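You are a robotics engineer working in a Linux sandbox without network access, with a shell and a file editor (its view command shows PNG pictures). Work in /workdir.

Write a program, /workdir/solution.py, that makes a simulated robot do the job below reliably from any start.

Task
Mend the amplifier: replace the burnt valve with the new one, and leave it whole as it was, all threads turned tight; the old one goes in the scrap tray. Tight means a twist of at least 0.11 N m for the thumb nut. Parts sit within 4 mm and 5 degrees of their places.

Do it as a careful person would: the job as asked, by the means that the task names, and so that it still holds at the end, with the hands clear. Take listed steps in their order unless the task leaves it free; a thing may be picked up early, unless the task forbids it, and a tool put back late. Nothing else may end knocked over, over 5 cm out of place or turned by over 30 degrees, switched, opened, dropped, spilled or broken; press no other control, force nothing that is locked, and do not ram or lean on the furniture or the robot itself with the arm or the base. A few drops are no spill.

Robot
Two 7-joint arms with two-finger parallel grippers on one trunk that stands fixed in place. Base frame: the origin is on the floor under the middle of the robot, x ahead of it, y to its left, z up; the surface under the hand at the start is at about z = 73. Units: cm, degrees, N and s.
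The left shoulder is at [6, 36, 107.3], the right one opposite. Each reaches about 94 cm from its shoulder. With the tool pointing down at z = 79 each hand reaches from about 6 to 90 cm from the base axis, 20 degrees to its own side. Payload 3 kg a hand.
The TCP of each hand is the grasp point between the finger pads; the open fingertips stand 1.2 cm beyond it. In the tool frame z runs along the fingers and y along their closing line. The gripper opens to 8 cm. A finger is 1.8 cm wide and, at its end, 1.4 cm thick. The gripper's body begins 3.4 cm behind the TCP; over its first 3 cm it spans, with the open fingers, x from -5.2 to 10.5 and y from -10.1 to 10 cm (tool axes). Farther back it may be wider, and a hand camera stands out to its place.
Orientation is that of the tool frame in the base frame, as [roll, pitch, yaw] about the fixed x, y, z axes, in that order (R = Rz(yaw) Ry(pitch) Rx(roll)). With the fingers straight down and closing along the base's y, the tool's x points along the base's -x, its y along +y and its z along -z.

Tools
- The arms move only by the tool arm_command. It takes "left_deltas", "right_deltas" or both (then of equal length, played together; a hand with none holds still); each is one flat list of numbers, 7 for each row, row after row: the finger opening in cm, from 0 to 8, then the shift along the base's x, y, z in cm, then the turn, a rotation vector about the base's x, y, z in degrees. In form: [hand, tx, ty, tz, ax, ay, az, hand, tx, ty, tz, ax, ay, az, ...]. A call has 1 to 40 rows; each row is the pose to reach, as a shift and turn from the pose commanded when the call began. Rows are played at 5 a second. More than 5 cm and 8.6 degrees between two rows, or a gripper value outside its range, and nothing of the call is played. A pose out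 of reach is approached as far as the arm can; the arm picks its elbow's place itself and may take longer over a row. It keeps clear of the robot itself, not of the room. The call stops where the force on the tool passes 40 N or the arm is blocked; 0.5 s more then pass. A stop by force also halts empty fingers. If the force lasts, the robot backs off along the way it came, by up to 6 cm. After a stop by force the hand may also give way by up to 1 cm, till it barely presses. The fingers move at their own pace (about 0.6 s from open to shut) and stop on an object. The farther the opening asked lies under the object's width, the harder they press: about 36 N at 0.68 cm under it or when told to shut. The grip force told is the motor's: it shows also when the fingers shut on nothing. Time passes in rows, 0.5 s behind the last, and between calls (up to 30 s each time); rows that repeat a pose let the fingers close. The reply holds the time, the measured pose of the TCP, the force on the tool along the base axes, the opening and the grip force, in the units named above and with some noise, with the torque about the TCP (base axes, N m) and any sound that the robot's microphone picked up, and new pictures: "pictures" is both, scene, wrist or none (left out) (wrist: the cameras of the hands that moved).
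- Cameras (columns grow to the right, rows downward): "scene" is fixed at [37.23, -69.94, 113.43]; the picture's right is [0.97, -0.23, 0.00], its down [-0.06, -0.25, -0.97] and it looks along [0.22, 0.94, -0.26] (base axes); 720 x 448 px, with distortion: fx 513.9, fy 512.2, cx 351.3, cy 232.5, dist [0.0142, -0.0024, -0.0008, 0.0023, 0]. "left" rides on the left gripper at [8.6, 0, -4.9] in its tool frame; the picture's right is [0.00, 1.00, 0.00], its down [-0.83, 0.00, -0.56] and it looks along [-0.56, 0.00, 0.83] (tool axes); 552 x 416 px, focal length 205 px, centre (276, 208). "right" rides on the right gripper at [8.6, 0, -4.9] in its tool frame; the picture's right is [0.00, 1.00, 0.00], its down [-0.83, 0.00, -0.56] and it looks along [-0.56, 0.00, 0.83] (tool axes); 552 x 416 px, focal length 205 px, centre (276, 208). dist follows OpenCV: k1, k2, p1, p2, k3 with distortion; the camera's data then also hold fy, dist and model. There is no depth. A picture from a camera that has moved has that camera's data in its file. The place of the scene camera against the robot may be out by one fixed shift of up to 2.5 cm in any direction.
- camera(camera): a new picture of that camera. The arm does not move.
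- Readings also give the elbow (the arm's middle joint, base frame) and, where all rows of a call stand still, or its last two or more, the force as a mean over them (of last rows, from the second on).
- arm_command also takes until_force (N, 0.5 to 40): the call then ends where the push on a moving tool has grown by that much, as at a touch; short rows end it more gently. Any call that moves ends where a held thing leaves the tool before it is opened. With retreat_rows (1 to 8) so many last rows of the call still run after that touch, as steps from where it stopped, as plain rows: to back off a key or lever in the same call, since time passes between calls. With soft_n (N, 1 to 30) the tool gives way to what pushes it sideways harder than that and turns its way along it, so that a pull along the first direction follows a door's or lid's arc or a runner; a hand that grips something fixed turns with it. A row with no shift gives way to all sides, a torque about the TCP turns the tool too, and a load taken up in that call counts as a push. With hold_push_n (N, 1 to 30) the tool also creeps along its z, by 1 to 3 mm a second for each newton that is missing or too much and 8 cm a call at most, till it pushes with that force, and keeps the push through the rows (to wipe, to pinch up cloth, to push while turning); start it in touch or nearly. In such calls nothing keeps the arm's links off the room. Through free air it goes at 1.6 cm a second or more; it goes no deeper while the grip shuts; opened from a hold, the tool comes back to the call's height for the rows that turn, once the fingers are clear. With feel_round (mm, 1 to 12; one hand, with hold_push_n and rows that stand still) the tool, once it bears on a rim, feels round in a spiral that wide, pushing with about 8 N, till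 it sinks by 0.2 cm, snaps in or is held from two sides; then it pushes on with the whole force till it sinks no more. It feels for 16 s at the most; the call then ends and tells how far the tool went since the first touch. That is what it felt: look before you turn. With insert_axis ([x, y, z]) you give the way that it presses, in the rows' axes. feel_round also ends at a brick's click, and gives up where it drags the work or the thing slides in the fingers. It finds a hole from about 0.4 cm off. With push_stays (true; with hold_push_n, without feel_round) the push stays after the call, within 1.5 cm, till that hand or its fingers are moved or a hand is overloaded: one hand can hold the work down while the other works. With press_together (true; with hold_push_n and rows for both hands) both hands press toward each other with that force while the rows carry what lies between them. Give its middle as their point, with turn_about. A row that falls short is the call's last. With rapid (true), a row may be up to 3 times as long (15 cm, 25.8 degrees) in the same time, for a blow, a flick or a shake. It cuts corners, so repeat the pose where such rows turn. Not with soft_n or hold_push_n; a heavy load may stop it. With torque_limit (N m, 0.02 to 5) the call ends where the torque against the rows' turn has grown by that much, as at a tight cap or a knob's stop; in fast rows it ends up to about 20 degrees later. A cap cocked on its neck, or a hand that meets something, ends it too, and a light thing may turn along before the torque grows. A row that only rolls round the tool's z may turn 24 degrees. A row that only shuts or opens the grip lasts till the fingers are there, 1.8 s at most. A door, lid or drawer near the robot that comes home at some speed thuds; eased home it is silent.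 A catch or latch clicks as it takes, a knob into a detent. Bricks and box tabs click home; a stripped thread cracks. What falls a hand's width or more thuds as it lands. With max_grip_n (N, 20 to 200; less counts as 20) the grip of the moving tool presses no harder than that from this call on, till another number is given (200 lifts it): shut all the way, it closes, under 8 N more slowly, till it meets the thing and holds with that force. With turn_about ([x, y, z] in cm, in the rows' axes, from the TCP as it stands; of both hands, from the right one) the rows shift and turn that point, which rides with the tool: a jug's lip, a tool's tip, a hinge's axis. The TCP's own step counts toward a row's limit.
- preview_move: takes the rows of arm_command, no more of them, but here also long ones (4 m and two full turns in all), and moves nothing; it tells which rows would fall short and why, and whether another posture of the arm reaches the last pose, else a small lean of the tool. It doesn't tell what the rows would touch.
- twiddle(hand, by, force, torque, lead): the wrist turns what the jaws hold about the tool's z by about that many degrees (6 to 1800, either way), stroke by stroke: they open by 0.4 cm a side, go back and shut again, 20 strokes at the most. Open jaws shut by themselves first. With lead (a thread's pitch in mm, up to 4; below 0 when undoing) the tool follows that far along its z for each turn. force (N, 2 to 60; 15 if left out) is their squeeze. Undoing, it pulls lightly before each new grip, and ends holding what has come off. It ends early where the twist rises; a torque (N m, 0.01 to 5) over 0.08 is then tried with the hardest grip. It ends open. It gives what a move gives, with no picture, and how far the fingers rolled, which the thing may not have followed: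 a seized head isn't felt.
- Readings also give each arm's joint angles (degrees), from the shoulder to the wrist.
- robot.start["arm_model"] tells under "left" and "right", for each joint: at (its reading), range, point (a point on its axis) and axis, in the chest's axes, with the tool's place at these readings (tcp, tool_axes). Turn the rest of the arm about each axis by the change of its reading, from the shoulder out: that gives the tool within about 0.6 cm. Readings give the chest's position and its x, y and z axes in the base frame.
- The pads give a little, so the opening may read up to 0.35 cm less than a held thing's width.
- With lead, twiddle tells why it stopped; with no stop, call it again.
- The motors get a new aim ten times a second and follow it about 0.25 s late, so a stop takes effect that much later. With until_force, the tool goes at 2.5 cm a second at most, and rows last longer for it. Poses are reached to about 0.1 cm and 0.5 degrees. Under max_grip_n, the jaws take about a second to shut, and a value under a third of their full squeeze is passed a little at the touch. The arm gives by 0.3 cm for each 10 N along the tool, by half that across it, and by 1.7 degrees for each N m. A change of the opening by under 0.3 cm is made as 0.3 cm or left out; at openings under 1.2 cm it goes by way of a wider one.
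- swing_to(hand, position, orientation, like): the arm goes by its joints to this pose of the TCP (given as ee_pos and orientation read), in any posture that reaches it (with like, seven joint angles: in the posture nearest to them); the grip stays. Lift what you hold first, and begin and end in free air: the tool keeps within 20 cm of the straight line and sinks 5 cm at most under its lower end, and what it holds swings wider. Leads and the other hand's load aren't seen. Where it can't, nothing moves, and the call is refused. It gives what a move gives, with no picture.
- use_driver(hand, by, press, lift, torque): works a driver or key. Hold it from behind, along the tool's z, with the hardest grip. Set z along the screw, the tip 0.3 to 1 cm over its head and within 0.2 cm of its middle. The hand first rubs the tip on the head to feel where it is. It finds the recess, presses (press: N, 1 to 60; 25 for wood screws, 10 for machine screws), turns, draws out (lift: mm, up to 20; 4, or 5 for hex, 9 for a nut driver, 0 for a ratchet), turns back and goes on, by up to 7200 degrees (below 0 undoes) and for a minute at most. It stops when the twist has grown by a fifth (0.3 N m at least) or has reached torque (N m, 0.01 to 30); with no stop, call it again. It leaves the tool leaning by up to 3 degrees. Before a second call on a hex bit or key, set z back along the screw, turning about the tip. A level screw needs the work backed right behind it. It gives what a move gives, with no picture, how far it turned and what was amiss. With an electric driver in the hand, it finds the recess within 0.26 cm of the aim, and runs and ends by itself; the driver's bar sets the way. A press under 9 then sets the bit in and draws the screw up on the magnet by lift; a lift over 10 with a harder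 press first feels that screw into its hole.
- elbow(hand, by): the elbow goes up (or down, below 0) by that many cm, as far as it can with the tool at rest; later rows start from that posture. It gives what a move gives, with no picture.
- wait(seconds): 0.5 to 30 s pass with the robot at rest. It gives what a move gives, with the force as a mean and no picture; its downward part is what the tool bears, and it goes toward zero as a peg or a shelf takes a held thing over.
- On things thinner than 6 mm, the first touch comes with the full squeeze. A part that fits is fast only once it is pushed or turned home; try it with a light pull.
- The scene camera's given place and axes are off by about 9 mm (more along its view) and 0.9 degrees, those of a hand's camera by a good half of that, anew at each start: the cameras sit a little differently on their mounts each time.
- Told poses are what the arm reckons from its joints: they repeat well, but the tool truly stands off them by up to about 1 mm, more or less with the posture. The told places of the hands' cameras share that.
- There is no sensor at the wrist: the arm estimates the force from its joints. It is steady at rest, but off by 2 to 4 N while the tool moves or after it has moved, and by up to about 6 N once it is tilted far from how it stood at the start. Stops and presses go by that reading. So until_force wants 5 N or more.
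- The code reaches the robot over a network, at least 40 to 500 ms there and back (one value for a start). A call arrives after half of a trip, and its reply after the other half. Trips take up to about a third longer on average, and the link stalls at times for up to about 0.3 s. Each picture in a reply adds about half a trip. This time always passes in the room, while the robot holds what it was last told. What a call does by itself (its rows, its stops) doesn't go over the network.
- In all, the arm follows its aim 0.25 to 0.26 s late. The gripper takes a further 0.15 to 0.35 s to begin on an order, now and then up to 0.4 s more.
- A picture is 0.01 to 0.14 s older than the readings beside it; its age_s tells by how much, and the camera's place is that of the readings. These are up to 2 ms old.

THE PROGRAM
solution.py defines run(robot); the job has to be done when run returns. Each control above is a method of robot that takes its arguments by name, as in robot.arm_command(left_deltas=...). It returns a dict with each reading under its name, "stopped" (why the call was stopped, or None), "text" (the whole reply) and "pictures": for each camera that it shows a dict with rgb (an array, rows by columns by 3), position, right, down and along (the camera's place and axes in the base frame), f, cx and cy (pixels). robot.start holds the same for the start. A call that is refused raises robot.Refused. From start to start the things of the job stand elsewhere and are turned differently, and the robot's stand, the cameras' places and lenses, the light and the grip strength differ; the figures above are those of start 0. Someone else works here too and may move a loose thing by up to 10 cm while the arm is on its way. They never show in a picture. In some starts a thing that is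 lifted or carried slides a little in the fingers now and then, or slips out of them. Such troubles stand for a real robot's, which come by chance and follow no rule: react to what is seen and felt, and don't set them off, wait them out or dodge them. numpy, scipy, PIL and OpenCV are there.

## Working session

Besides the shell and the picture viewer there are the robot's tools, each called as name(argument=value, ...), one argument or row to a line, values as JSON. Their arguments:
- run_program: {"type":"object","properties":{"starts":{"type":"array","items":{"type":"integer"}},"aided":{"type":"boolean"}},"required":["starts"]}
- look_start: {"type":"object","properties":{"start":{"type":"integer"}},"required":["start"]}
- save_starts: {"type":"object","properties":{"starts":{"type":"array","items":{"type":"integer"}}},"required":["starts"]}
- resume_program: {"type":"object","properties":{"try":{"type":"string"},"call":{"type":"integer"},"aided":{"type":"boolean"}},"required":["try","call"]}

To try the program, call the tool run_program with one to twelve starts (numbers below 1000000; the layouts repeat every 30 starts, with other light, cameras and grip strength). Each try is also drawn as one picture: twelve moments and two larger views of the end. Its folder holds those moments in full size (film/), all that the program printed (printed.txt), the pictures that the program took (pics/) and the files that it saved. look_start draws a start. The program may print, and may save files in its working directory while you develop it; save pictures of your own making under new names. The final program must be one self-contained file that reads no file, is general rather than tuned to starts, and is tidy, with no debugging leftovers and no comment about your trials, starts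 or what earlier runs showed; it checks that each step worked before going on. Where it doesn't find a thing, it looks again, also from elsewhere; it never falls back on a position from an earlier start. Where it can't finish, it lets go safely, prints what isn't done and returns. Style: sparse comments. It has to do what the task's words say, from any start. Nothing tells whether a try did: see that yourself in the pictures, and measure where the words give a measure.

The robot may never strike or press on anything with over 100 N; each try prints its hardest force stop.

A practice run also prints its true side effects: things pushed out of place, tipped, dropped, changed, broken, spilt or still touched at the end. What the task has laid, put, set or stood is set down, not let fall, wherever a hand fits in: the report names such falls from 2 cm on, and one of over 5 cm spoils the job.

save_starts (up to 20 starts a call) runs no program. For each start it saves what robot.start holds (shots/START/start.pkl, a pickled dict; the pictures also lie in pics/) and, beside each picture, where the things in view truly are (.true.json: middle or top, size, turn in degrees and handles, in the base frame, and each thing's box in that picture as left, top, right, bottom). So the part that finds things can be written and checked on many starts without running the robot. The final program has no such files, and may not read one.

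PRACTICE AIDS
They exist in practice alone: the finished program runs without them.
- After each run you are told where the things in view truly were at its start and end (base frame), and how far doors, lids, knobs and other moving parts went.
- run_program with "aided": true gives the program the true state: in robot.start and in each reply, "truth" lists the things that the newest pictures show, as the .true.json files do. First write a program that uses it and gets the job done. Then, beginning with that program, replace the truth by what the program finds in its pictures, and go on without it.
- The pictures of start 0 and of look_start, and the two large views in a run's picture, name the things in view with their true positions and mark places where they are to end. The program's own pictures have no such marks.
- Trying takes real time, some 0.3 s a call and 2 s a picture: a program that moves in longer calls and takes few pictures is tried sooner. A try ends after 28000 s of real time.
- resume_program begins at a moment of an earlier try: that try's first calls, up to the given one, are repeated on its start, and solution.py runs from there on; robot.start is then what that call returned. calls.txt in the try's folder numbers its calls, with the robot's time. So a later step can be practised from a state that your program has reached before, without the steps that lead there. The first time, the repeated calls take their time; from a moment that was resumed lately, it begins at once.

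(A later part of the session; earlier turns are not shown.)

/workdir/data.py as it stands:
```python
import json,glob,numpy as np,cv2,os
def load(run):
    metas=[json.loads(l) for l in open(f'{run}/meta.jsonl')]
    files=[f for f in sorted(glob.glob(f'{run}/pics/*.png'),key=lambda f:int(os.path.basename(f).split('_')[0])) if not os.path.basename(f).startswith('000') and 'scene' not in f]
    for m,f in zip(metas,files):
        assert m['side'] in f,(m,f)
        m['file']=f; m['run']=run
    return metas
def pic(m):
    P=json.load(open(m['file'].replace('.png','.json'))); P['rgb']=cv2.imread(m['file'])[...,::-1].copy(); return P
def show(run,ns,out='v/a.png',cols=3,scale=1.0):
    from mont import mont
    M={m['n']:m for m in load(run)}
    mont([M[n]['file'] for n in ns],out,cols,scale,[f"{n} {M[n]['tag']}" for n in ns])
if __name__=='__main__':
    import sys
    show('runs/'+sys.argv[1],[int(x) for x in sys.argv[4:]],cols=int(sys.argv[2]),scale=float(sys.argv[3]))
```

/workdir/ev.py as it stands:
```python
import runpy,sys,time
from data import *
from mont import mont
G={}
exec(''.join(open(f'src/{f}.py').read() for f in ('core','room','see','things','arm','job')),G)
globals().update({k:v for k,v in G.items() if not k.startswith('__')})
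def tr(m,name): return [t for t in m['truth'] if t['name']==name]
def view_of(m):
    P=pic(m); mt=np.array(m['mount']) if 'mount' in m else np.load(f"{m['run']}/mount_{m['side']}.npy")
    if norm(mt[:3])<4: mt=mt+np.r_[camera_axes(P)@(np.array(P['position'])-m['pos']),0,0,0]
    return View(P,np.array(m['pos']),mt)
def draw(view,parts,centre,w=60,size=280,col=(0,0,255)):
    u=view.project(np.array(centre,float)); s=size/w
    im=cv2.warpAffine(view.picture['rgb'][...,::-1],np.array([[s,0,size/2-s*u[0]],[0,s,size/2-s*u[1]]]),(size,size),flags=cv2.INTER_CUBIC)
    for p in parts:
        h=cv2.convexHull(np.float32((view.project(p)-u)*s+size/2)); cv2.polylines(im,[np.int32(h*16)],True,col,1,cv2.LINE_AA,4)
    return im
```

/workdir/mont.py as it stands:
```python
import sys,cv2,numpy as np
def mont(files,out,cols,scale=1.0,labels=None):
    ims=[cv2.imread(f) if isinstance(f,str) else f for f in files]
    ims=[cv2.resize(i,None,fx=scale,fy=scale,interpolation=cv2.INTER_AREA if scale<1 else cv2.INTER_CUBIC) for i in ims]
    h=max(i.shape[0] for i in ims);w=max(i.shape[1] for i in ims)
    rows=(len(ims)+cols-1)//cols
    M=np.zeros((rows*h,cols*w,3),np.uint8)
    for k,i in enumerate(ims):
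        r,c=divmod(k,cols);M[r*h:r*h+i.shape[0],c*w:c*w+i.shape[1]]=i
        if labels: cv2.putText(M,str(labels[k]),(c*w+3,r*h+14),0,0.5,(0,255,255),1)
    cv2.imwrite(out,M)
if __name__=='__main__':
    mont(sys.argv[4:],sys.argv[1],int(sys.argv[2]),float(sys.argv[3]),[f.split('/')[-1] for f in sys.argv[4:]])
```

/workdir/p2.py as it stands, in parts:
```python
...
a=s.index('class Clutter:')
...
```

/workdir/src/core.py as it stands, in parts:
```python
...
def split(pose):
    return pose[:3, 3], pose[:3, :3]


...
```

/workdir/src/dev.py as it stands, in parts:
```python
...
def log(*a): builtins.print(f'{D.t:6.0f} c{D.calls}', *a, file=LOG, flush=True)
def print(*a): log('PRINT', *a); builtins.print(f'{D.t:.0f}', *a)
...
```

```bash
cd /workdir && awk '$1>1225 && $1<1720' runs/045_start43/log.txt | cut -c1-200; echo ......; awk '$1>2280 && $1<2500' runs/045_start43/log.txt | cut -c1-200
```

```text
  1236 c512   #82 hold  pose [0.0, 0.0, 0.54] 0.0 now ([0.11, 0.02, 0.46], 0.4) | true [0.02, 0.0, 0.77] tilt 0
  1239 c513    stop right [55.84, 0.16, 91.3] touch
  1251 c514 PRINT Setback: a thumb nut did not find its stud
  1258 c517    resid right [-0.09, -0.15, -0.33] [-0.2, 0.0, -0.0] [57.0, -0.0, 92.0] q [4.1, 26.4, 33.1, 110.8, -19.2, 48.1, -12.7]
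  1260 c518    resid right [-0.06, -0.21, -0.31] [-0.2, 0.0, -0.0] [60.0, -13.0, 92.0] q [-8.0, 19.4, 31.5, 120.1, -14.6, 44.0, -27.4]
  1262 c519    resid right [-0.06, -0.14, -0.34] [-0.2, 0.0, -0.0] [60.0, -13.0, 79.0] q [-0.8, 35.7, 22.2, 118.5, -26.1, 30.2, -19.7]
  1263 c520    resid right [-0.07, -0.14, -0.34] [-0.2, 0.0, 0.1] [60.0, -13.0, 79.0] q [-0.9, 35.6, 22.3, 118.6, -26.0, 30.4, -19.7]
  1266 c521    resid right [-0.12, -0.16, -0.3] [-0.2, 0.2, 0.4] [42.0, -13.0, 79.0] q [3.6, 19.3, 22.5, 148.9, -29.1, 15.4, -7.2]
  1270 c522    stop right [41.94, -13.61, 74.39] touch
  1279 c527   #83 check_amp [-0.21, -0.06] -0.7 alike 0.78
  1282 c529   #84 find right ANY_NUT [41.62, -13.7, 73.8] yaw 0.0 share 1.00 | err [-0.28, -0.1] z 73.6 yaw -85.0 tilt 0
  1295 c536   #86 inspect 0 NUT [41.97, -13.65, 73.88] yaw 0.0 share 0.74 | err [0.07, -0.05] z 73.6 yaw -85.0 tilt 0
  1302 c541   #87 again NUT [41.97, -13.62, 73.88] yaw 0.0 share 0.96 | err [0.07, -0.02] z 73.6 yaw -85.0 tilt 0
  1304 c543   #88 again NUT [41.94, -13.65, 73.88] yaw 0.0 share 0.98 | err [0.04, -0.05] z 73.6 yaw -85.0 tilt 0
  1309 c545   grip right thumb nut 1.84 38.1 [41.97, -13.65, 74.4] handy
  1321 c552   #89 hold  pose [0.0, 0.0, 0.54] 0.0 now ([0.06, 0.02, 0.48], 0.9) | true [-0.03, 0.02, 0.79] tilt 0
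  1326 c554    stop right [55.84, 0.27, 91.3] touch
  1334 c555    stop right [56.25, 0.28, 90.8] it sank and bears again, or is held from two sides; the commanded pose
  1353 c560    ['heard: thud']
  1417 c572   firm False after 224 gap 1.15 grip 0.1
  1432 c576   firm False after 224 gap 1.12 grip 1.4
  1447 c580   firm False after 224 gap 1.12 grip 0.4
  1448 c581 PRINT Setback: a thumb nut is not on its stud
  1459 c587   #90 check_amp [-0.32, -0.15] -0.2 alike 0.78
  1461 c589   #91 check_amp [0.01, 0.02] 0.1 alike 0.79
  1466 c593   #93 find right ANY_NUT [47.72, -6.98, 73.8] yaw 0.0 share 0.99 | err [-0.08, -0.08] z 74.0 yaw 72.0 tilt 90
  1477 c600   #95 inspect 3 ? [47.52, -6.88, 73.98] yaw 162.5 share 0.74 | err [-0.28, 0.02] z 74.0 yaw 72.0 tilt 90
  1483 c607   #96 berth [43.1, -15.0] 90.0
  1493 c610   #97 again ? [47.52, -6.88, 73.98] yaw 162.5 share 0.74 | err [-0.28, 0.02] z 74.0 yaw 72.0 tilt 90
  1495 c612   #98 again ? [47.52, -6.88, 73.98] yaw 162.5 share 0.74 | err [-0.28, 0.02] z 74.0 yaw 72.0 tilt 90
  1501 c615   grip right thumb nut 1.91 38.0 [47.34, -6.82, 74.6] ([0.2, 0.0, 1.6], 'z', [0.68, -0.22, -0.7], 'turn', 70)
  1508 c618    POSTURE right True [43.0, -15.0, 79.0] [-45.6, 39.7, 50.7, 149.7, -57.6, 6.8, -34.7]
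  1511 c620    stop right [43.17, -15.51, 77.54] the held thing left the tool; the commanded pose is now the measured o
  1511 c620 PRINT Setback: the thumb nut slipped out of the fingers
  1518 c623    POSTURE right False [43.0, -16.0, 78.0] [-40.4, 40.5, 45.0, 148.2, -60.0, 4.1, -33.0]
  1520 c624    POSTURE right True [43.0, -16.0, 96.0] [-86.5, 45.8, 101.5, 154.3, -39.6, 35.6, -41.1]
  1529 c626     swing_to {'hand': 'right', 'position': [np.float64(45.0), np.float64(-46.0), np.float64(108.0)], 'orientation': [180, 0, 180], 'like': [-20, -25, 5, 140, 0, 60, -15]}
  1533 c627    POSTURE right False [58.0, 9.0, 97.0] [13.5, 34.6, 33.5, 90.6, -20.6, 61.1, 53.0]
  1533 c628   #99 check_amp [0.02, 0.02] -0.1 alike 0.79
  1536 c630   #100 find right ANY_NUT [39.5, -18.46, 73.8] yaw 0.0 share 0.99 | err [-0.0, 0.14] z 74.0 yaw -98.0 tilt 90
  1547 c637   #102 inspect 3 ? [39.3, -18.56, 73.98] yaw 170.0 share 0.74 | err [-0.2, 0.04] z 74.0 yaw -98.0 tilt 90
  1553 c643    preview right hand would fall short: row 13, 14 (row 13: joint 2, 7 at its end (1 is at the shoulder); short by 0.2 cm and 25.0 degrees; a 
  1553 c644   #103 berth [41.6, -13.5] 90.0
  1559 c647   #104 again ? [39.3, -18.56, 73.98] yaw 170.0 share 0.74 | err [-0.2, 0.04] z 74.0 yaw -98.0 tilt 90
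  1561 c649   #105 again ? [39.3, -18.56, 73.98] yaw 170.0 share 0.74 | err [-0.2, 0.04] z 74.0 yaw -98.0 tilt 90
  1566 c651   grip right thumb nut 1.3 38.5 [39.23, -18.54, 74.34] ([0.0, 0.0, 1.3], 'z', [-0.0, -0.0, -1.0], 'turn', 0)
  1578 c655    stop right [41.61, -13.54, 74.21] touch
  1585 c660   #106 find right ANY_NUT [41.37, -13.33, 73.8] yaw 0.0 share 1.00 | err [0.17, -0.03] z 74.0 yaw 150.0 tilt 90
  1598 c667   #108 inspect 3 ? [41.32, -13.13, 73.98] yaw 59.0 share 0.69 | err [0.12, 0.17] z 74.0 yaw 150.0 tilt 90
  1605 c673   #109 berth [41.6, -13.5] 45.0
  1611 c676   #110 again ? [41.32, -13.13, 73.98] yaw 59.0 share 0.69 | err [0.12, 0.17] z 74.0 yaw 150.0 tilt 90
  1613 c678   #111 again ? [41.32, -13.13, 73.98] yaw 59.0 share 0.69 | err [0.12, 0.17] z 74.0 yaw 150.0 tilt 90
  1618 c680   grip right thumb nut 1.87 37.8 [41.27, -13.11, 74.36] ([0.0, 0.0, 1.3], 'z', [-0.0, 0.0, -1.0], 'turn', 0)
  1626 c684    stop right [41.57, -13.52, 74.35] touch
  1635 c689   #112 find right ANY_NUT [41.57, -13.68, 73.8] yaw 0.0 share 1.00 | err [0.17, -0.08] z 74.0 yaw 136.0 tilt 90
  1648 c696   #114 inspect 3 ? [41.62, -13.48, 73.98] yaw 45.5 share 0.67 | err [0.22, 0.12] z 74.0 yaw 136.0 tilt 90
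  1654 c702   #115 berth [41.6, -13.5] 45.0
  1661 c705   #116 again ? [41.62, -13.48, 73.98] yaw 45.5 share 0.67 | err [0.22, 0.12] z 74.0 yaw 136.0 tilt 90
  1663 c707   #117 again ? [41.62, -13.48, 73.98] yaw 45.5 share 0.67 | err [0.22, 0.12] z 74.0 yaw 136.0 tilt 90
  1668 c709   grip right thumb nut 1.98 37.9 [41.67, -13.45, 74.3] ([0.0, 0.0, 1.3], 'z', [0.0, -0.0, -1.0], 'turn', 0)
  1677 c713    stop right [41.61, -13.46, 74.3] touch
  1686 c718   #118 find right ANY_NUT [41.45, -13.58, 73.8] yaw 0.0 share 1.00 | err [0.05, 0.02] z 74.0 yaw 134.0 tilt 90
  1699 c725   #120 inspect 3 ? [41.6, -13.48, 73.98] yaw 45.0 share 0.67 | err [0.2, 0.12] z 74.0 yaw 134.0 tilt 90
  1705 c731   #121 berth [41.6, -13.5] 45.0
  1711 c734   #122 again ? [41.6, -13.48, 73.98] yaw 45.0 share 0.67 | err [0.2, 0.12] z 74.0 yaw 134.0 tilt 90
  1713 c736   #123 again ? [41.6, -13.48, 73.98] yaw 45.0 share 0.67 | err [0.2, 0.12] z 74.0 yaw 134.0 tilt 90
  1718 c738   grip right thumb nut 1.98 38.7 [41.62, -13.54, 74.31] ([0.0, 0.0, 1.3], 'z', [-0.0, 0.0, -1.0], 'turn', 0)
......
  2283 c1056   #187 inspect 3 ? [41.62, -13.54, 73.98] yaw 45.5 share 0.66 | err [0.12, 0.16] z 74.0 yaw 136.0 tilt 90
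  2289 c1059    POSTURE right True [47.0, -14.0, 97.0] [-43.9, -18.6, 72.7, 140.8, 24.5, 47.6, 10.9]
  2289 c1062   #188 berth [41.6, -13.5] 45.0
  2294 c1063    POSTURE right False [45.0, -46.0, 108.0] [-48.4, -30.1, 30.9, 143.0, 16.8, 64.4, -28.5]
  2299 c1066   #189 again ? [41.62, -13.54, 73.98] yaw 45.5 share 0.66 | err [0.12, 0.16] z 74.0 yaw 136.0 tilt 90
  2301 c1068   #190 again none
  2301 c1068 PRINT Setback: the thumb nut is no longer where it was seen
  2314 c1074   #191 check_amp [0.02, 0.04] -0.2 alike 0.78
  2319 c1078   #193 find right ANY_NUT [32.07, -13.25, 73.8] yaw 0.0 share 1.00 | err [-0.43, -0.15] z 73.8 yaw -133.0 tilt 53
  2331 c1085   #195 inspect 2 ? [32.32, -13.2, 74.0] yaw 197.0 share 0.85 | err [-0.18, -0.1] z 73.8 yaw -133.0 tilt 53
  2338 c1091   #196 berth [43.1, -13.5] -45.0
  2344 c1093    POSTURE right True [31.0, -13.0, 81.0] [-88.6, -11.3, 140.5, 173.3, 12.6, -16.9, 24.3]
  2344 c1094   #197 again ? [32.32, -13.2, 74.0] yaw 197.0 share 0.85 | err [-0.18, -0.1] z 73.8 yaw -133.0 tilt 53
  2346 c1096   #198 again none
  2346 c1096 PRINT Setback: the thumb nut is no longer where it was seen
  2356 c1100    POSTURE right False [31.0, -13.0, 96.0] [0.4, -51.1, 59.7, 170.7, 57.4, 38.5, -9.2]
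  2359 c1101    POSTURE right True [58.0, 9.0, 97.0] [-94.2, -48.2, 118.8, 88.7, 44.3, 69.8, 17.1]
  2359 c1102   #199 check_amp [0.02, 0.02] -0.1 alike 0.77
  2366 c1104     swing_to {'hand': 'right', 'position': [np.float64(45.0), np.float64(-46.0), np.float64(108.0)], 'orientation': [180, 0, 180], 'like': [-20, -25, 5, 140, 0, 60, -15]}
  2369 c1105    POSTURE right False [38.0, -12.0, 97.0] [-2.3, -21.4, 40.0, 152.8, 19.0, 45.4, 22.1]
  2369 c1106   #200 find right ANY_NUT [32.01, -13.17, 73.8] yaw 0.0 share 1.00 | err [-0.49, -0.07] z 73.8 yaw -133.0 tilt 53
  2380 c1113   #202 inspect 2 ? [32.26, -13.22, 74.0] yaw 197.5 share 0.84 | err [-0.24, -0.12] z 73.8 yaw -133.0 tilt 53
  2391 c1117    stop right [32.34, -13.27, 76.2] touch
  2395 c1118    stop right [37.55, -10.31, 74.21] the force on the tool passed its limit at 40 N (the readings are from 
  2395 c1118   dragged thumb nut [37.55, -10.31, 74.21] [39.19, -9.22, 74.0]
  2395 c1118 PRINT Setback: the thumb nut lay where no hand could grasp it
  2408 c1124   #203 check_amp [0.02, 0.02] -0.2 alike 0.79
  2412 c1128   #205 find right ANY_NUT [33.34, -12.85, 73.8] yaw 0.0 share 1.00 | err [-0.16, -0.05] z 73.8 yaw -151.0 tilt 53
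  2423 c1135   #207 inspect 2 ? [33.59, -12.65, 74.0] yaw 55.0 share 0.84 | err [0.09, 0.15] z 73.8 yaw -151.0 tilt 53
  2430 c1141   #208 berth [43.1, -12.0] 45.0
  2436 c1144   #209 again ? [33.59, -12.65, 74.0] yaw 55.0 share 0.84 | err [0.09, 0.15] z 73.8 yaw -151.0 tilt 53
  2438 c1146   #210 again ? [33.59, -12.65, 74.0] yaw 55.0 share 0.84 | err [0.09, 0.15] z 73.8 yaw -151.0 tilt 53
  2444 c1148   grip right thumb nut 1.91 38.0 [33.65, -12.57, 74.62] ([0.1, 0.0, 1.6], 'z', [-0.32, -0.47, -0.82], 'turn', 53)
  2454 c1152    stop right [42.83, -12.26, 74.45] touch
  2460 c1155    POSTURE right True [42.0, -13.0, 96.0] [-92.6, 29.5, 115.7, 157.7, -48.9, 26.4, 20.4]
  2463 c1157   #211 find right ANY_NUT [42.83, -11.89, 73.8] yaw 0.0 share 1.00 | err [-0.37, 0.01] z 73.6 yaw -152.0 tilt 0
  2476 c1163    POSTURE right False [43.0, -12.0, 82.0] [-28.0, 22.8, 54.2, 145.8, -43.9, 27.1, 4.0]
  2476 c1164   #213 inspect 0 NUT [43.18, -11.89, 73.88] yaw 0.0 share 0.74 | err [-0.02, 0.01] z 73.6 yaw -152.0 tilt 0
  2479 c1166    POSTURE right True [43.0, -12.0, 96.0] [-78.6, 22.8, 110.7, 145.4, -29.9, 47.0, -5.4]
  2483 c1169   #214 again NUT [43.21, -11.87, 73.88] yaw 0.0 share 0.92 | err [0.01, 0.03] z 73.6 yaw -152.0 tilt 0
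  2485 c1171   #215 again NUT [43.19, -11.85, 73.88] yaw 0.0 share 0.98 | err [-0.01, 0.05] z 73.6 yaw -152.0 tilt 0
  2492 c1174   grip right thumb nut 1.84 37.8 [43.29, -11.84, 74.34] handy
```

save_starts(
  starts=[47,55,56,57,58,59,60,61,62,63,64,65,66,67,68,69,70,71,72,73],
)

```text
shots/47: start.pkl, pics/000_scene.true.json, pics/000_right.true.json, pics/000_left.true.json
shots/55: start.pkl, pics/000_scene.true.json, pics/000_right.true.json, pics/000_left.true.json
shots/56: start.pkl, pics/000_scene.true.json, pics/000_right.true.json, pics/000_left.true.json
shots/57: start.pkl, pics/000_scene.true.json, pics/000_right.true.json, pics/000_left.true.json
shots/58: start.pkl, pics/000_scene.true.json, pics/000_right.true.json, pics/000_left.true.json
shots/59: start.pkl, pics/000_scene.true.json, pics/000_right.true.json, pics/000_left.true.json
shots/60: start.pkl, pics/000_scene.true.json, pics/000_right.true.json, pics/000_left.true.json
shots/61: start.pkl, pics/000_scene.true.json, pics/000_right.true.json, pics/000_left.true.json
shots/62: start.pkl, pics/000_scene.true.json, pics/000_right.true.json, pics/000_left.true.json
shots/63: start.pkl, pics/000_scene.true.json, pics/000_right.true.json, pics/000_left.true.json
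shots/64: start.pkl, pics/000_scene.true.json, pics/000_right.true.json, pics/000_left.true.json
shots/65: start.pkl, pics/000_scene.true.json, pics/000_right.true.json, pics/000_left.true.json
shots/66: start.pkl, pics/000_scene.true.json, pics/000_right.true.json, pics/000_left.true.json
shots/67: start.pkl, pics/000_scene.true.json, pics/000_right.true.json, pics/000_left.true.json
shots/68: start.pkl, pics/000_scene.true.json, pics/000_right.true.json, pics/000_left.true.json
shots/69: start.pkl, pics/000_scene.true.json, pics/000_right.true.json, pics/000_left.true.json
shots/70: start.pkl, pics/000_scene.true.json, pics/000_right.true.json, pics/000_left.true.json
shots/71: start.pkl, pics/000_scene.true.json, pics/000_right.true.json, pics/000_left.true.json
shots/72: start.pkl, pics/000_scene.true.json, pics/000_right.true.json, pics/000_left.true.json
shots/73: start.pkl, pics/000_scene.true.json, pics/000_right.true.json, pics/000_left.true.json
```

```bash
cd /workdir && awk '$1<1260' runs/045_start43/log.txt | grep -v POSTURE | cut -c1-170 | grep -E "check_amp|mount|STEP|stop|grip|firm|resid"
```

```text
     0 c0 STEP 0 left
    22 c15   mount [0.09, -4.08, -8.28, 0.55, -0.19, 0.5] amp [58.57, 9.03, -0.06] [58.6, 9.0, 85.5]
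    22 c15 STEP 1 right
    48 c30   mount [-0.24, -4.46, -9.54, 0.13, 0.07, -0.25] amp [58.63, 9.02, -0.06] [58.6, 9.0, 85.5]
    48 c30 STEP 2 thumb nut
    54 c33    preview every row is in reach ['every row is in reach', 'pictures', 'stopped', 'text', 'truth']
    57 c35   #16 check_amp [-0.17, 0.04] 0.1 alike 0.78
   139 c53   grip right thumb nut 1.87 38.1 [61.4, 0.2, 90.83] handy
   154 c60    stop right [47.6, -13.43, 75.33] touch
   157 c62 STEP 3 thumb nut
   166 c69   #19 check_amp [0.0, -0.12] 0.3 alike 0.79
   247 c87   grip right thumb nut 1.87 38.3 [55.83, 0.2, 90.84] handy
   263 c94    stop right [41.99, -13.43, 74.45] touch
   267 c96 STEP 4 thumb nut
   283 c104   #22 check_amp [0.0, -0.08] 0.3 alike 0.75
   366 c122   grip left thumb nut 1.84 38.1 [61.34, 17.79, 90.82] handy
   382 c129    stop left [47.56, 31.49, 74.42] touch
   386 c131 STEP 5 thumb nut
   399 c140   #25 check_amp [0.07, 0.01] 0.0 alike 0.76
   482 c158   grip left thumb nut 1.87 38.1 [55.75, 17.88, 90.87] handy
   498 c165    stop left [42.03, 31.54, 74.46] touch
   501 c167 STEP 6 valve cage
   506 c170   #27 check_amp [0.04, -0.06] -0.1 alike 0.76
   525 c183   grip left valve cage 0.94 37.9 [58.65, 9.06, 91.43] handy
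   539 c188    stop left [57.6, 38.03, 85.21] touch
   543 c190 STEP 7 valve damper
   548 c193   #32 check_amp [-0.06, -0.04] -0.1 alike 0.73
   568 c207   grip left valve damper 3.92 37.8 [58.63, 7.39, 87.92] handy
   582 c212    stop left [44.62, 41.05, 74.42] touch
   586 c214 STEP 8 burnt valve
   591 c217   #37 check_amp [-0.11, -0.06] -0.1 alike 0.75
   603 c222   grip left burnt valve 2.92 37.7 [58.56, 4.48, 85.55] ([0.0, 0.0, 6.6], 'z', [0.0, -0.0, -1.0], 'turn', 0)
   623 c229   grip right burnt valve 3.06 37.7 [45.05, -0.02, 97.59] handy
   664 c246 STEP 9 new valve
   671 c249   #41 check_amp [0.0, 0.11] -0.2 alike 0.76
   698 c266   grip right new valve 2.77 38.1 [44.67, 11.22, 75.28] ([1.1, -0.1, 2.2], 'z', [0.14, 0.15, -0.98], 'turn', 0)
   710 c270    stop right [40.96, -5.79, 75.67] touch
   735 c284   grip right new valve 3.1 38.0 [40.13, -8.65, 74.55] handy
   757 c293   grip left new valve 2.88 38.6 [44.95, -0.06, 102.01] ([0.0, 0.0, 6.6], 'z', [0.0, 0.0, -1.0], 'turn', 0)
   782 c303    stop left [58.59, 4.43, 85.91] touch
   788 c307   grip left new valve 2.84 37.7 [58.49, 4.44, 85.9] ([0.0, 0.0, 6.6], 'z', [0.01, 0.0, -1.0], 'turn', 0)
   791 c308    stop left [58.55, 4.5, 85.78] touch
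   805 c314    stop left [58.48, 4.36, 88.85] touch
   806 c315 STEP 10 valve damper
   811 c318   #50 check_amp [-0.24, -0.02] -1.1 alike 0.72
   826 c328   grip left valve damper 3.92 38.0 [44.66, 41.04, 74.34] handy
   841 c335    stop left [58.51, 7.23, 88.39] touch
   845 c338    stop left [58.84, 7.4, 88.85] touch
   850 c341    stop left [58.52, 7.49, 88.45] touch
   854 c344    stop left [58.38, 7.36, 87.86] touch
   858 c347 STEP 11 valve cage
   863 c350   #56 check_amp [-0.26, -0.02] -1.1 alike 0.72
   881 c361   grip left valve cage 0.94 38.0 [57.64, 38.04, 85.17] handy
   900 c369    stop left [58.63, 9.14, 92.83] touch
   904 c372    stop left [58.74, 8.97, 92.9] touch
   909 c375    stop left [58.58, 9.34, 92.4] touch
   914 c378    stop left [58.34, 9.1, 91.56] touch
   917 c381 STEP 12 thumb nut
   921 c383   #62 check_amp [-0.15, -0.02] -0.9 alike 0.76
   952 c402   grip left thumb nut 1.87 37.8 [42.1, 31.57, 74.43] handy
   969 c411    stop left [55.75, 17.84, 90.81] touch
  1046 c428    stop left [55.7, 17.81, 90.34] the torque grew by the amount asked; the commanded pose is now the mea
  1046 c428   firm True after 9 gap 1.87 grip 29.3
  1054 c433 STEP 13 thumb nut
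  1057 c435   #69 check_amp [-0.15, -0.11] -1.1 alike 0.77
  1086 c453   grip left thumb nut 1.91 38.0 [47.62, 31.55, 74.36] handy
  1103 c462    stop left [61.33, 17.77, 90.75] touch
  1178 c479    stop left [61.37, 17.9, 90.28] the torque grew by the amount asked; the commanded pose is now the mea
  1178 c479   firm True after 19 gap 1.87 grip 30.8
  1187 c484 STEP 14 thumb nut
  1194 c487   #76 check_amp [-0.24, 0.06] -0.7 alike 0.78
  1224 c505   grip right thumb nut 1.84 37.6 [41.97, -13.45, 74.42] handy
  1239 c513    stop right [55.84, 0.16, 91.3] touch
  1258 c517    resid right [-0.09, -0.15, -0.33] [-0.2, 0.0, -0.0] [57.0, -0.0, 92.0] q [4.1, 26.4, 33.1, 110.8, -19.2, 48.1, -12.7]
```

```bash
cd /workdir && python3 - <<'E'
from mont import mont
fs=[f'shots/{s}/pics/000_{c}.png' for s in (47,) for c in ('left','right')]+['shots/17/pics/000_left.png','shots/17/pics/000_right.png']
mont(fs,'v/a.png',2,1.0,fs)
E
cat shots/47/pics/000_right.json; head -40 runs/045_start47/log.txt | cut -c1-170
```

```text
{"position": [53.27, -21.19, 120.12], "right": [-0.0001, 1.0, 0.0007], "down": [0.8265, -0.0003, 0.5629], "along": [0.5629, 0.0006, -0.8265], "f": 205.4, "cx": 276.0, "cy": 208.0, "age_s": 0.032}     0 c0 STEP 0 left
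     4 c3   #1 rough_amp [1.92, 8.61] 0.0 alike 0.87
    18 c15   mount [0.12, -4.54, -9.02, 0.15, -0.46, -0.38] amp [63.6, 14.11, 0.09] [63.6, 14.0, 85.5]
    18 c15 STEP 1 right
    27 c18   #8 rough_amp [3.65, 8.8] 15.0 alike 0.64
    29 c20   #9 rough_amp [1.28, 8.0] -0.6 alike 0.68
    41 c32   mount [0.78, -4.09, -9.78, -0.08, 0.24, 0.11] amp [63.59, 14.06, 0.08] [63.6, 14.0, 85.5]
    41 c32 STEP 2 thumb nut
    55 c41    preview every row is in reach ['every row is in reach', 'pictures', 'stopped', 'text', 'truth']
    55 c42    preview every row is in reach 
    55 c42   #19 berth [64.6, -14.4] 45.0
    58 c44   #20 check_amp [0.02, -0.02] -0.1 alike 0.73
    60 c46 PRINT Setback: a thumb nut is not on its stud
    69 c51 PRINT Setback: a thumb nut is on its stud after all
    86 c64   #26 berth [64.6, -14.4] 45.0
    89 c66   #27 check_amp [-0.04, -0.02] -0.2 alike 0.72
    92 c68 PRINT Setback: a thumb nut is not on its stud
   100 c73 PRINT Setback: a thumb nut is on its stud after all
   117 c86   #33 berth [64.6, -14.4] 45.0
   120 c88   #34 check_amp [-0.02, 0.0] -0.1 alike 0.73
   123 c90 PRINT Setback: a thumb nut is not on its stud
   132 c95 PRINT Setback: a thumb nut is on its stud after all
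   150 c108   #40 berth [64.6, -15.9] 45.0
   152 c110   #41 check_amp [0.0, -0.02] -0.1 alike 0.73
   229 c129   grip right thumb nut 1.89 40.3 [66.48, 5.24, 90.79] handy
   243 c136    stop right [64.66, -15.95, 74.4] touch
   246 c138 STEP 3 thumb nut
   262 c149 PRINT Setback: there is no room to lay the thumb nut down
   282 c162 PRINT Setback: there is no room to lay the thumb nut down
   303 c175 PRINT Setback: there is no room to lay the thumb nut down
   324 c188 PRINT Setback: there is no room to lay the thumb nut down
   344 c201 PRINT Setback: there is no room to lay the thumb nut down
   365 c214 PRINT Setback: there is no room to lay the thumb nut down
   387 c227 PRINT Setback: there is no room to lay the thumb nut down
   408 c240 PRINT Setback: there is no room to lay the thumb nut down
   428 c253 PRINT Setback: there is no room to lay the thumb nut down
   428 c253 STEP 4
   430 c255   #88 check_amp [0.02, -0.13] -0.3 alike 0.73
   430 c255   NUTS [(-90.0, 89.5), (-90.0, 89.5), (-90.0, 89.5), (-87.0, 73.6)]
   440 c259 PRINT Not done: take a thumb nut off; take a thumb nut off; take a thumb nut off; take the cage off; take the damper off; put the burnt valve in the scrap tra
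```

View /workdir/v/a.png

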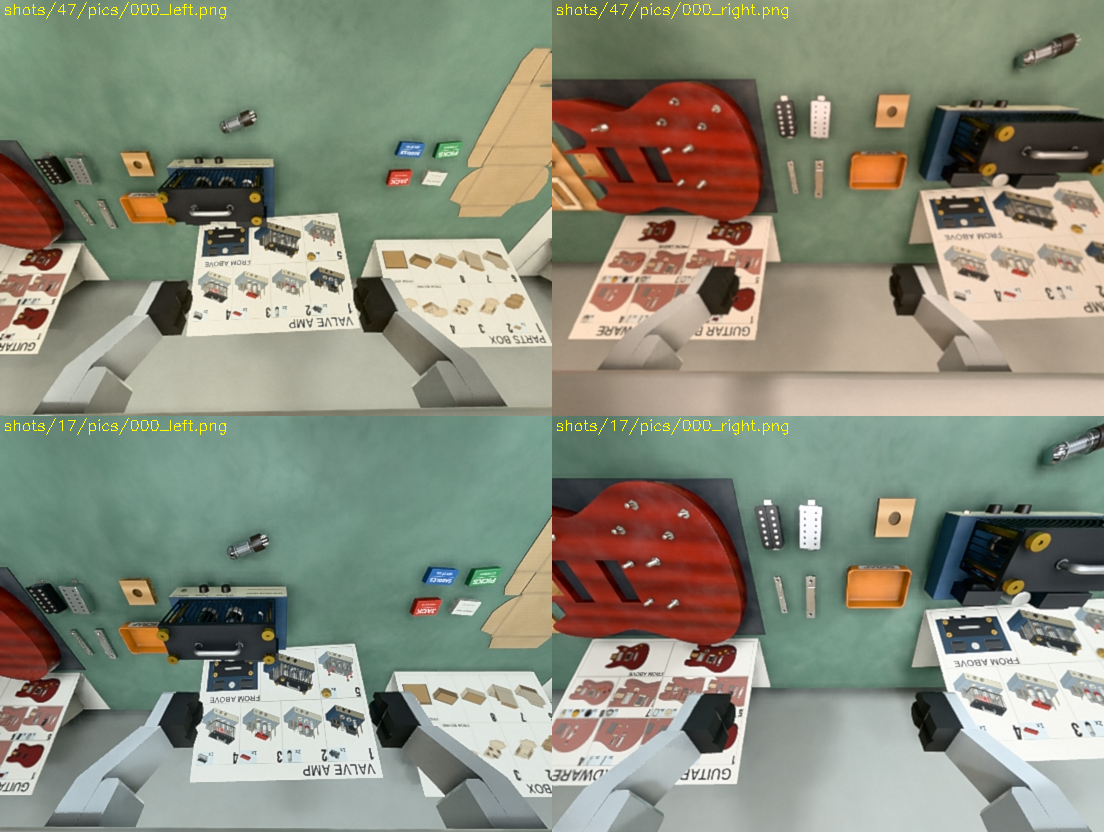

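save_starts(
  starts=[74,75,76,77,78,79,80,81,82,83,84,85,86,87,88,89,90,91,92,93],
)

```text
shots/74: start.pkl, pics/000_scene.true.json, pics/000_right.true.json, pics/000_left.true.json
shots/75: start.pkl, pics/000_scene.true.json, pics/000_right.true.json, pics/000_left.true.json
shots/76: start.pkl, pics/000_scene.true.json, pics/000_right.true.json, pics/000_left.true.json
shots/77: start.pkl, pics/000_scene.true.json, pics/000_right.true.json, pics/000_left.true.json
shots/78: start.pkl, pics/000_scene.true.json, pics/000_right.true.json, pics/000_left.true.json
shots/79: start.pkl, pics/000_scene.true.json, pics/000_right.true.json, pics/000_left.true.json
shots/80: start.pkl, pics/000_scene.true.json, pics/000_right.true.json, pics/000_left.true.json
shots/81: start.pkl, pics/000_scene.true.json, pics/000_right.true.json, pics/000_left.true.json
shots/82: start.pkl, pics/000_scene.true.json, pics/000_right.true.json, pics/000_left.true.json
shots/83: start.pkl, pics/000_scene.true.json, pics/000_right.true.json, pics/000_left.true.json
shots/84: start.pkl, pics/000_scene.true.json, pics/000_right.true.json, pics/000_left.true.json
shots/85: start.pkl, pics/000_scene.true.json, pics/000_right.true.json, pics/000_left.true.json
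shots/86: start.pkl, pics/000_scene.true.json, pics/000_right.true.json, pics/000_left.true.json
shots/87: start.pkl, pics/000_scene.true.json, pics/000_right.true.json, pics/000_left.true.json
shots/88: start.pkl, pics/000_scene.true.json, pics/000_right.true.json, pics/000_left.true.json
shots/89: start.pkl, pics/000_scene.true.json, pics/000_right.true.json, pics/000_left.true.json
shots/90: start.pkl, pics/000_scene.true.json, pics/000_right.true.json, pics/000_left.true.json
shots/91: start.pkl, pics/000_scene.true.json, pics/000_right.true.json, pics/000_left.true.json
shots/92: start.pkl, pics/000_scene.true.json, pics/000_right.true.json, pics/000_left.true.json
shots/93: start.pkl, pics/000_scene.true.json, pics/000_right.true.json, pics/000_left.true.json
```

save_starts(
  starts=[94,95,96,97,98,99,100,101,102,103,104,105,106,107,108,109,110,111,112,113],
)

```text
shots/94: start.pkl, pics/000_scene.true.json, pics/000_right.true.json, pics/000_left.true.json
shots/95: start.pkl, pics/000_scene.true.json, pics/000_right.true.json, pics/000_left.true.json
shots/96: start.pkl, pics/000_scene.true.json, pics/000_right.true.json, pics/000_left.true.json
shots/97: start.pkl, pics/000_scene.true.json, pics/000_right.true.json, pics/000_left.true.json
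shots/98: start.pkl, pics/000_scene.true.json, pics/000_right.true.json, pics/000_left.true.json
shots/99: start.pkl, pics/000_scene.true.json, pics/000_right.true.json, pics/000_left.true.json
shots/100: start.pkl, pics/000_scene.true.json, pics/000_right.true.json, pics/000_left.true.json
shots/101: start.pkl, pics/000_scene.true.json, pics/000_right.true.json, pics/000_left.true.json
shots/102: start.pkl, pics/000_scene.true.json, pics/000_right.true.json, pics/000_left.true.json
shots/103: start.pkl, pics/000_scene.true.json, pics/000_right.true.json, pics/000_left.true.json
shots/104: start.pkl, pics/000_scene.true.json, pics/000_right.true.json, pics/000_left.true.json
shots/105: start.pkl, pics/000_scene.true.json, pics/000_right.true.json, pics/000_left.true.json
shots/106: start.pkl, pics/000_scene.true.json, pics/000_right.true.json, pics/000_left.true.json
shots/107: start.pkl, pics/000_scene.true.json, pics/000_right.true.json, pics/000_left.true.json
shots/108: start.pkl, pics/000_scene.true.json, pics/000_right.true.json, pics/000_left.true.json
shots/109: start.pkl, pics/000_scene.true.json, pics/000_right.true.json, pics/000_left.true.json
shots/110: start.pkl, pics/000_scene.true.json, pics/000_right.true.json, pics/000_left.true.json
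shots/111: start.pkl, pics/000_scene.true.json, pics/000_right.true.json, pics/000_left.true.json
shots/112: start.pkl, pics/000_scene.true.json, pics/000_right.true.json, pics/000_left.true.json
shots/113: start.pkl, pics/000_scene.true.json, pics/000_right.true.json, pics/000_left.true.json
```

save_starts(
  starts=[114,115,116,117,118,119,120,121,122,123,124,125,126,127,128,129,130,131,132,133],
)

```text
shots/114: start.pkl, pics/000_scene.true.json, pics/000_right.true.json, pics/000_left.true.json
shots/115: start.pkl, pics/000_scene.true.json, pics/000_right.true.json, pics/000_left.true.json
shots/116: start.pkl, pics/000_scene.true.json, pics/000_right.true.json, pics/000_left.true.json
shots/117: start.pkl, pics/000_scene.true.json, pics/000_right.true.json, pics/000_left.true.json
shots/118: start.pkl, pics/000_scene.true.json, pics/000_right.true.json, pics/000_left.true.json
shots/119: start.pkl, pics/000_scene.true.json, pics/000_right.true.json, pics/000_left.true.json
shots/120: start.pkl, pics/000_scene.true.json, pics/000_right.true.json, pics/000_left.true.json
shots/121: start.pkl, pics/000_scene.true.json, pics/000_right.true.json, pics/000_left.true.json
shots/122: start.pkl, pics/000_scene.true.json, pics/000_right.true.json, pics/000_left.true.json
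shots/123: start.pkl, pics/000_scene.true.json, pics/000_right.true.json, pics/000_left.true.json
shots/124: start.pkl, pics/000_scene.true.json, pics/000_right.true.json, pics/000_left.true.json
shots/125: start.pkl, pics/000_scene.true.json, pics/000_right.true.json, pics/000_left.true.json
shots/126: start.pkl, pics/000_scene.true.json, pics/000_right.true.json, pics/000_left.true.json
shots/127: start.pkl, pics/000_scene.true.json, pics/000_right.true.json, pics/000_left.true.json
shots/128: start.pkl, pics/000_scene.true.json, pics/000_right.true.json, pics/000_left.true.json
shots/129: start.pkl, pics/000_scene.true.json, pics/000_right.true.json, pics/000_left.true.json
shots/130: start.pkl, pics/000_scene.true.json, pics/000_right.true.json, pics/000_left.true.json
shots/131: start.pkl, pics/000_scene.true.json, pics/000_right.true.json, pics/000_left.true.json
shots/132: start.pkl, pics/000_scene.true.json, pics/000_right.true.json, pics/000_left.true.json
shots/133: start.pkl, pics/000_scene.true.json, pics/000_right.true.json, pics/000_left.true.json
```

```bash
cd /workdir
cat > t41.py <<'E'
from ev import *
import pickle,glob
rows=[]
for d in sorted(glob.glob('shots/*'),key=lambda d:int(d[6:])):
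    S=pickle.load(open(d+'/start.pkl','rb'))
    for c in ('left','right'):
        P=S['pictures'][c]; rgb=cv2.GaussianBlur(P['rgb'].astype(np.float32),(0,0),0.6)
        L=np.log(rgb+1); a,b=(L[...,0]-L[...,1])[:200].ravel(),(L[...,2]-L[...,1])[:200].ravel()
        H,_,_=np.histogram2d(a,b,[np.arange(-.7,0.01,.01),np.arange(-.6,.3,.01)]); H=cv2.GaussianBlur(H,(0,0),1.5)
        i,j=np.unravel_index(H.argmax(),H.shape); a0,b0=-.695+i*.01,-.595+j*.01
        m=np.hypot(a-a0,b-b0)<.05; med=np.median(rgb[:200].reshape(-1,3)[m],0)
        hue,sat,_=cv2.split(cv2.cvtColor(rgb,cv2.COLOR_RGB2HSV)); green=(hue>95)&(hue<190)&(sat>.11)&(sat<.45)
        old=np.median(rgb[green],0)
        h=cv2.cvtColor(med[None,None],cv2.COLOR_RGB2HSV)[0,0]
        noise=np.std((P['rgb'].astype(float)-cv2.GaussianBlur(P['rgb'].astype(np.float32),(0,0),1.5))[:200].reshape(-1,3)[m])
        g=P['rgb'].astype(np.float32).mean(2); sh=np.percentile(np.abs(cv2.Laplacian(g,-1)),99.5)/med[1]
        rows.append((int(d[6:]),c,a0,b0,m.mean(),*med,h[0],h[1],green.mean(),*(np.log(old/med)),noise,sh))
R=np.array([r[2:] for r in rows]); np.set_printoptions(precision=2,suppress=True,linewidth=150)
names='a b frac r g b hue sat green dr dg db noise sharp'.split()
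for k,n in enumerate(names):
    o=np.argsort(R[:,k]); print(n,np.percentile(R[:,k],(0,2,10,50,90,98,100)),[rows[i][0:2] for i in o[:3]],[rows[i][0:2] for i in o[-3:]])
E
python3 t41.py
```

```text
a [-0.34 -0.3  -0.27 -0.22 -0.17 -0.14 -0.07] [(101, 'right'), (85, 'left'), (59, 'left')] [(63, 'right'), (47, 'right'), (90, 'right')]
b [-0.25 -0.22 -0.18 -0.13 -0.07 -0.03  0.01] [(90, 'right'), (64, 'right'), (90, 'left')] [(104, 'right'), (9, 'right'), (101, 'right')]
frac [0.18 0.27 0.36 0.6  0.72 0.79 0.85] [(66, 'right'), (96, 'right'), (16, 'right')] [(83, 'right'), (20, 'left'), (17, 'left')]
r [ 80.02  84.16  94.4  109.21 123.3  142.78 155.86] [(58, 'right'), (26, 'left'), (9, 'left')] [(83, 'right'), (94, 'right'), (73, 'right')]
g [ 96.95 110.39 120.46 137.59 154.5  164.19 188.4 ] [(58, 'right'), (79, 'right'), (9, 'left')] [(83, 'right'), (94, 'right'), (73, 'right')]
b [ 82.39  98.11 104.54 118.6  138.2  151.06 161.5 ] [(58, 'right'), (1, 'right'), (79, 'right')] [(101, 'right'), (104, 'right'), (73, 'right')]
hue [ 82.26 107.06 118.54 144.03 160.73 171.42 181.15] [(90, 'right'), (47, 'right'), (116, 'left')] [(101, 'left'), (9, 'right'), (101, 'right')]
sat [0.14 0.15 0.17 0.21 0.25 0.27 0.29] [(72, 'right'), (56, 'left'), (56, 'right')] [(59, 'left'), (85, 'left'), (101, 'right')]
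green [0.   0.22 0.3  0.42 0.49 0.52 0.58] [(90, 'right'), (47, 'right'), (66, 'right')] [(81, 'left'), (80, 'left'), (86, 'left')]
dr [-1.54 -0.18 -0.14 -0.05 -0.03 -0.02 -0.01] [(90, 'right'), (47, 'right'), (95, 'right')] [(130, 'left'), (83, 'left'), (57, 'right')]
dg [-1.31 -0.16 -0.12 -0.04 -0.02 -0.01 -0.01] [(90, 'right'), (47, 'right'), (18, 'right')] [(57, 'right'), (83, 'left'), (130, 'left')]
db [-1.41 -0.18 -0.13 -0.05 -0.03 -0.02 -0.01] [(90, 'right'), (47, 'right'), (18, 'right')] [(57, 'right'), (130, 'left'), (83, 'left')]
noise [1.17 1.26 1.66 2.53 3.9  4.85 7.65] [(0, 'left'), (80, 'left'), (107, 'left')] [(95, 'right'), (96, 'right'), (16, 'right')]
sharp [0.27 0.36 0.47 1.09 2.06 2.61 2.84] [(83, 'left'), (132, 'left'), (26, 'right')] [(60, 'left'), (22, 'right'), (72, 'left')]
```

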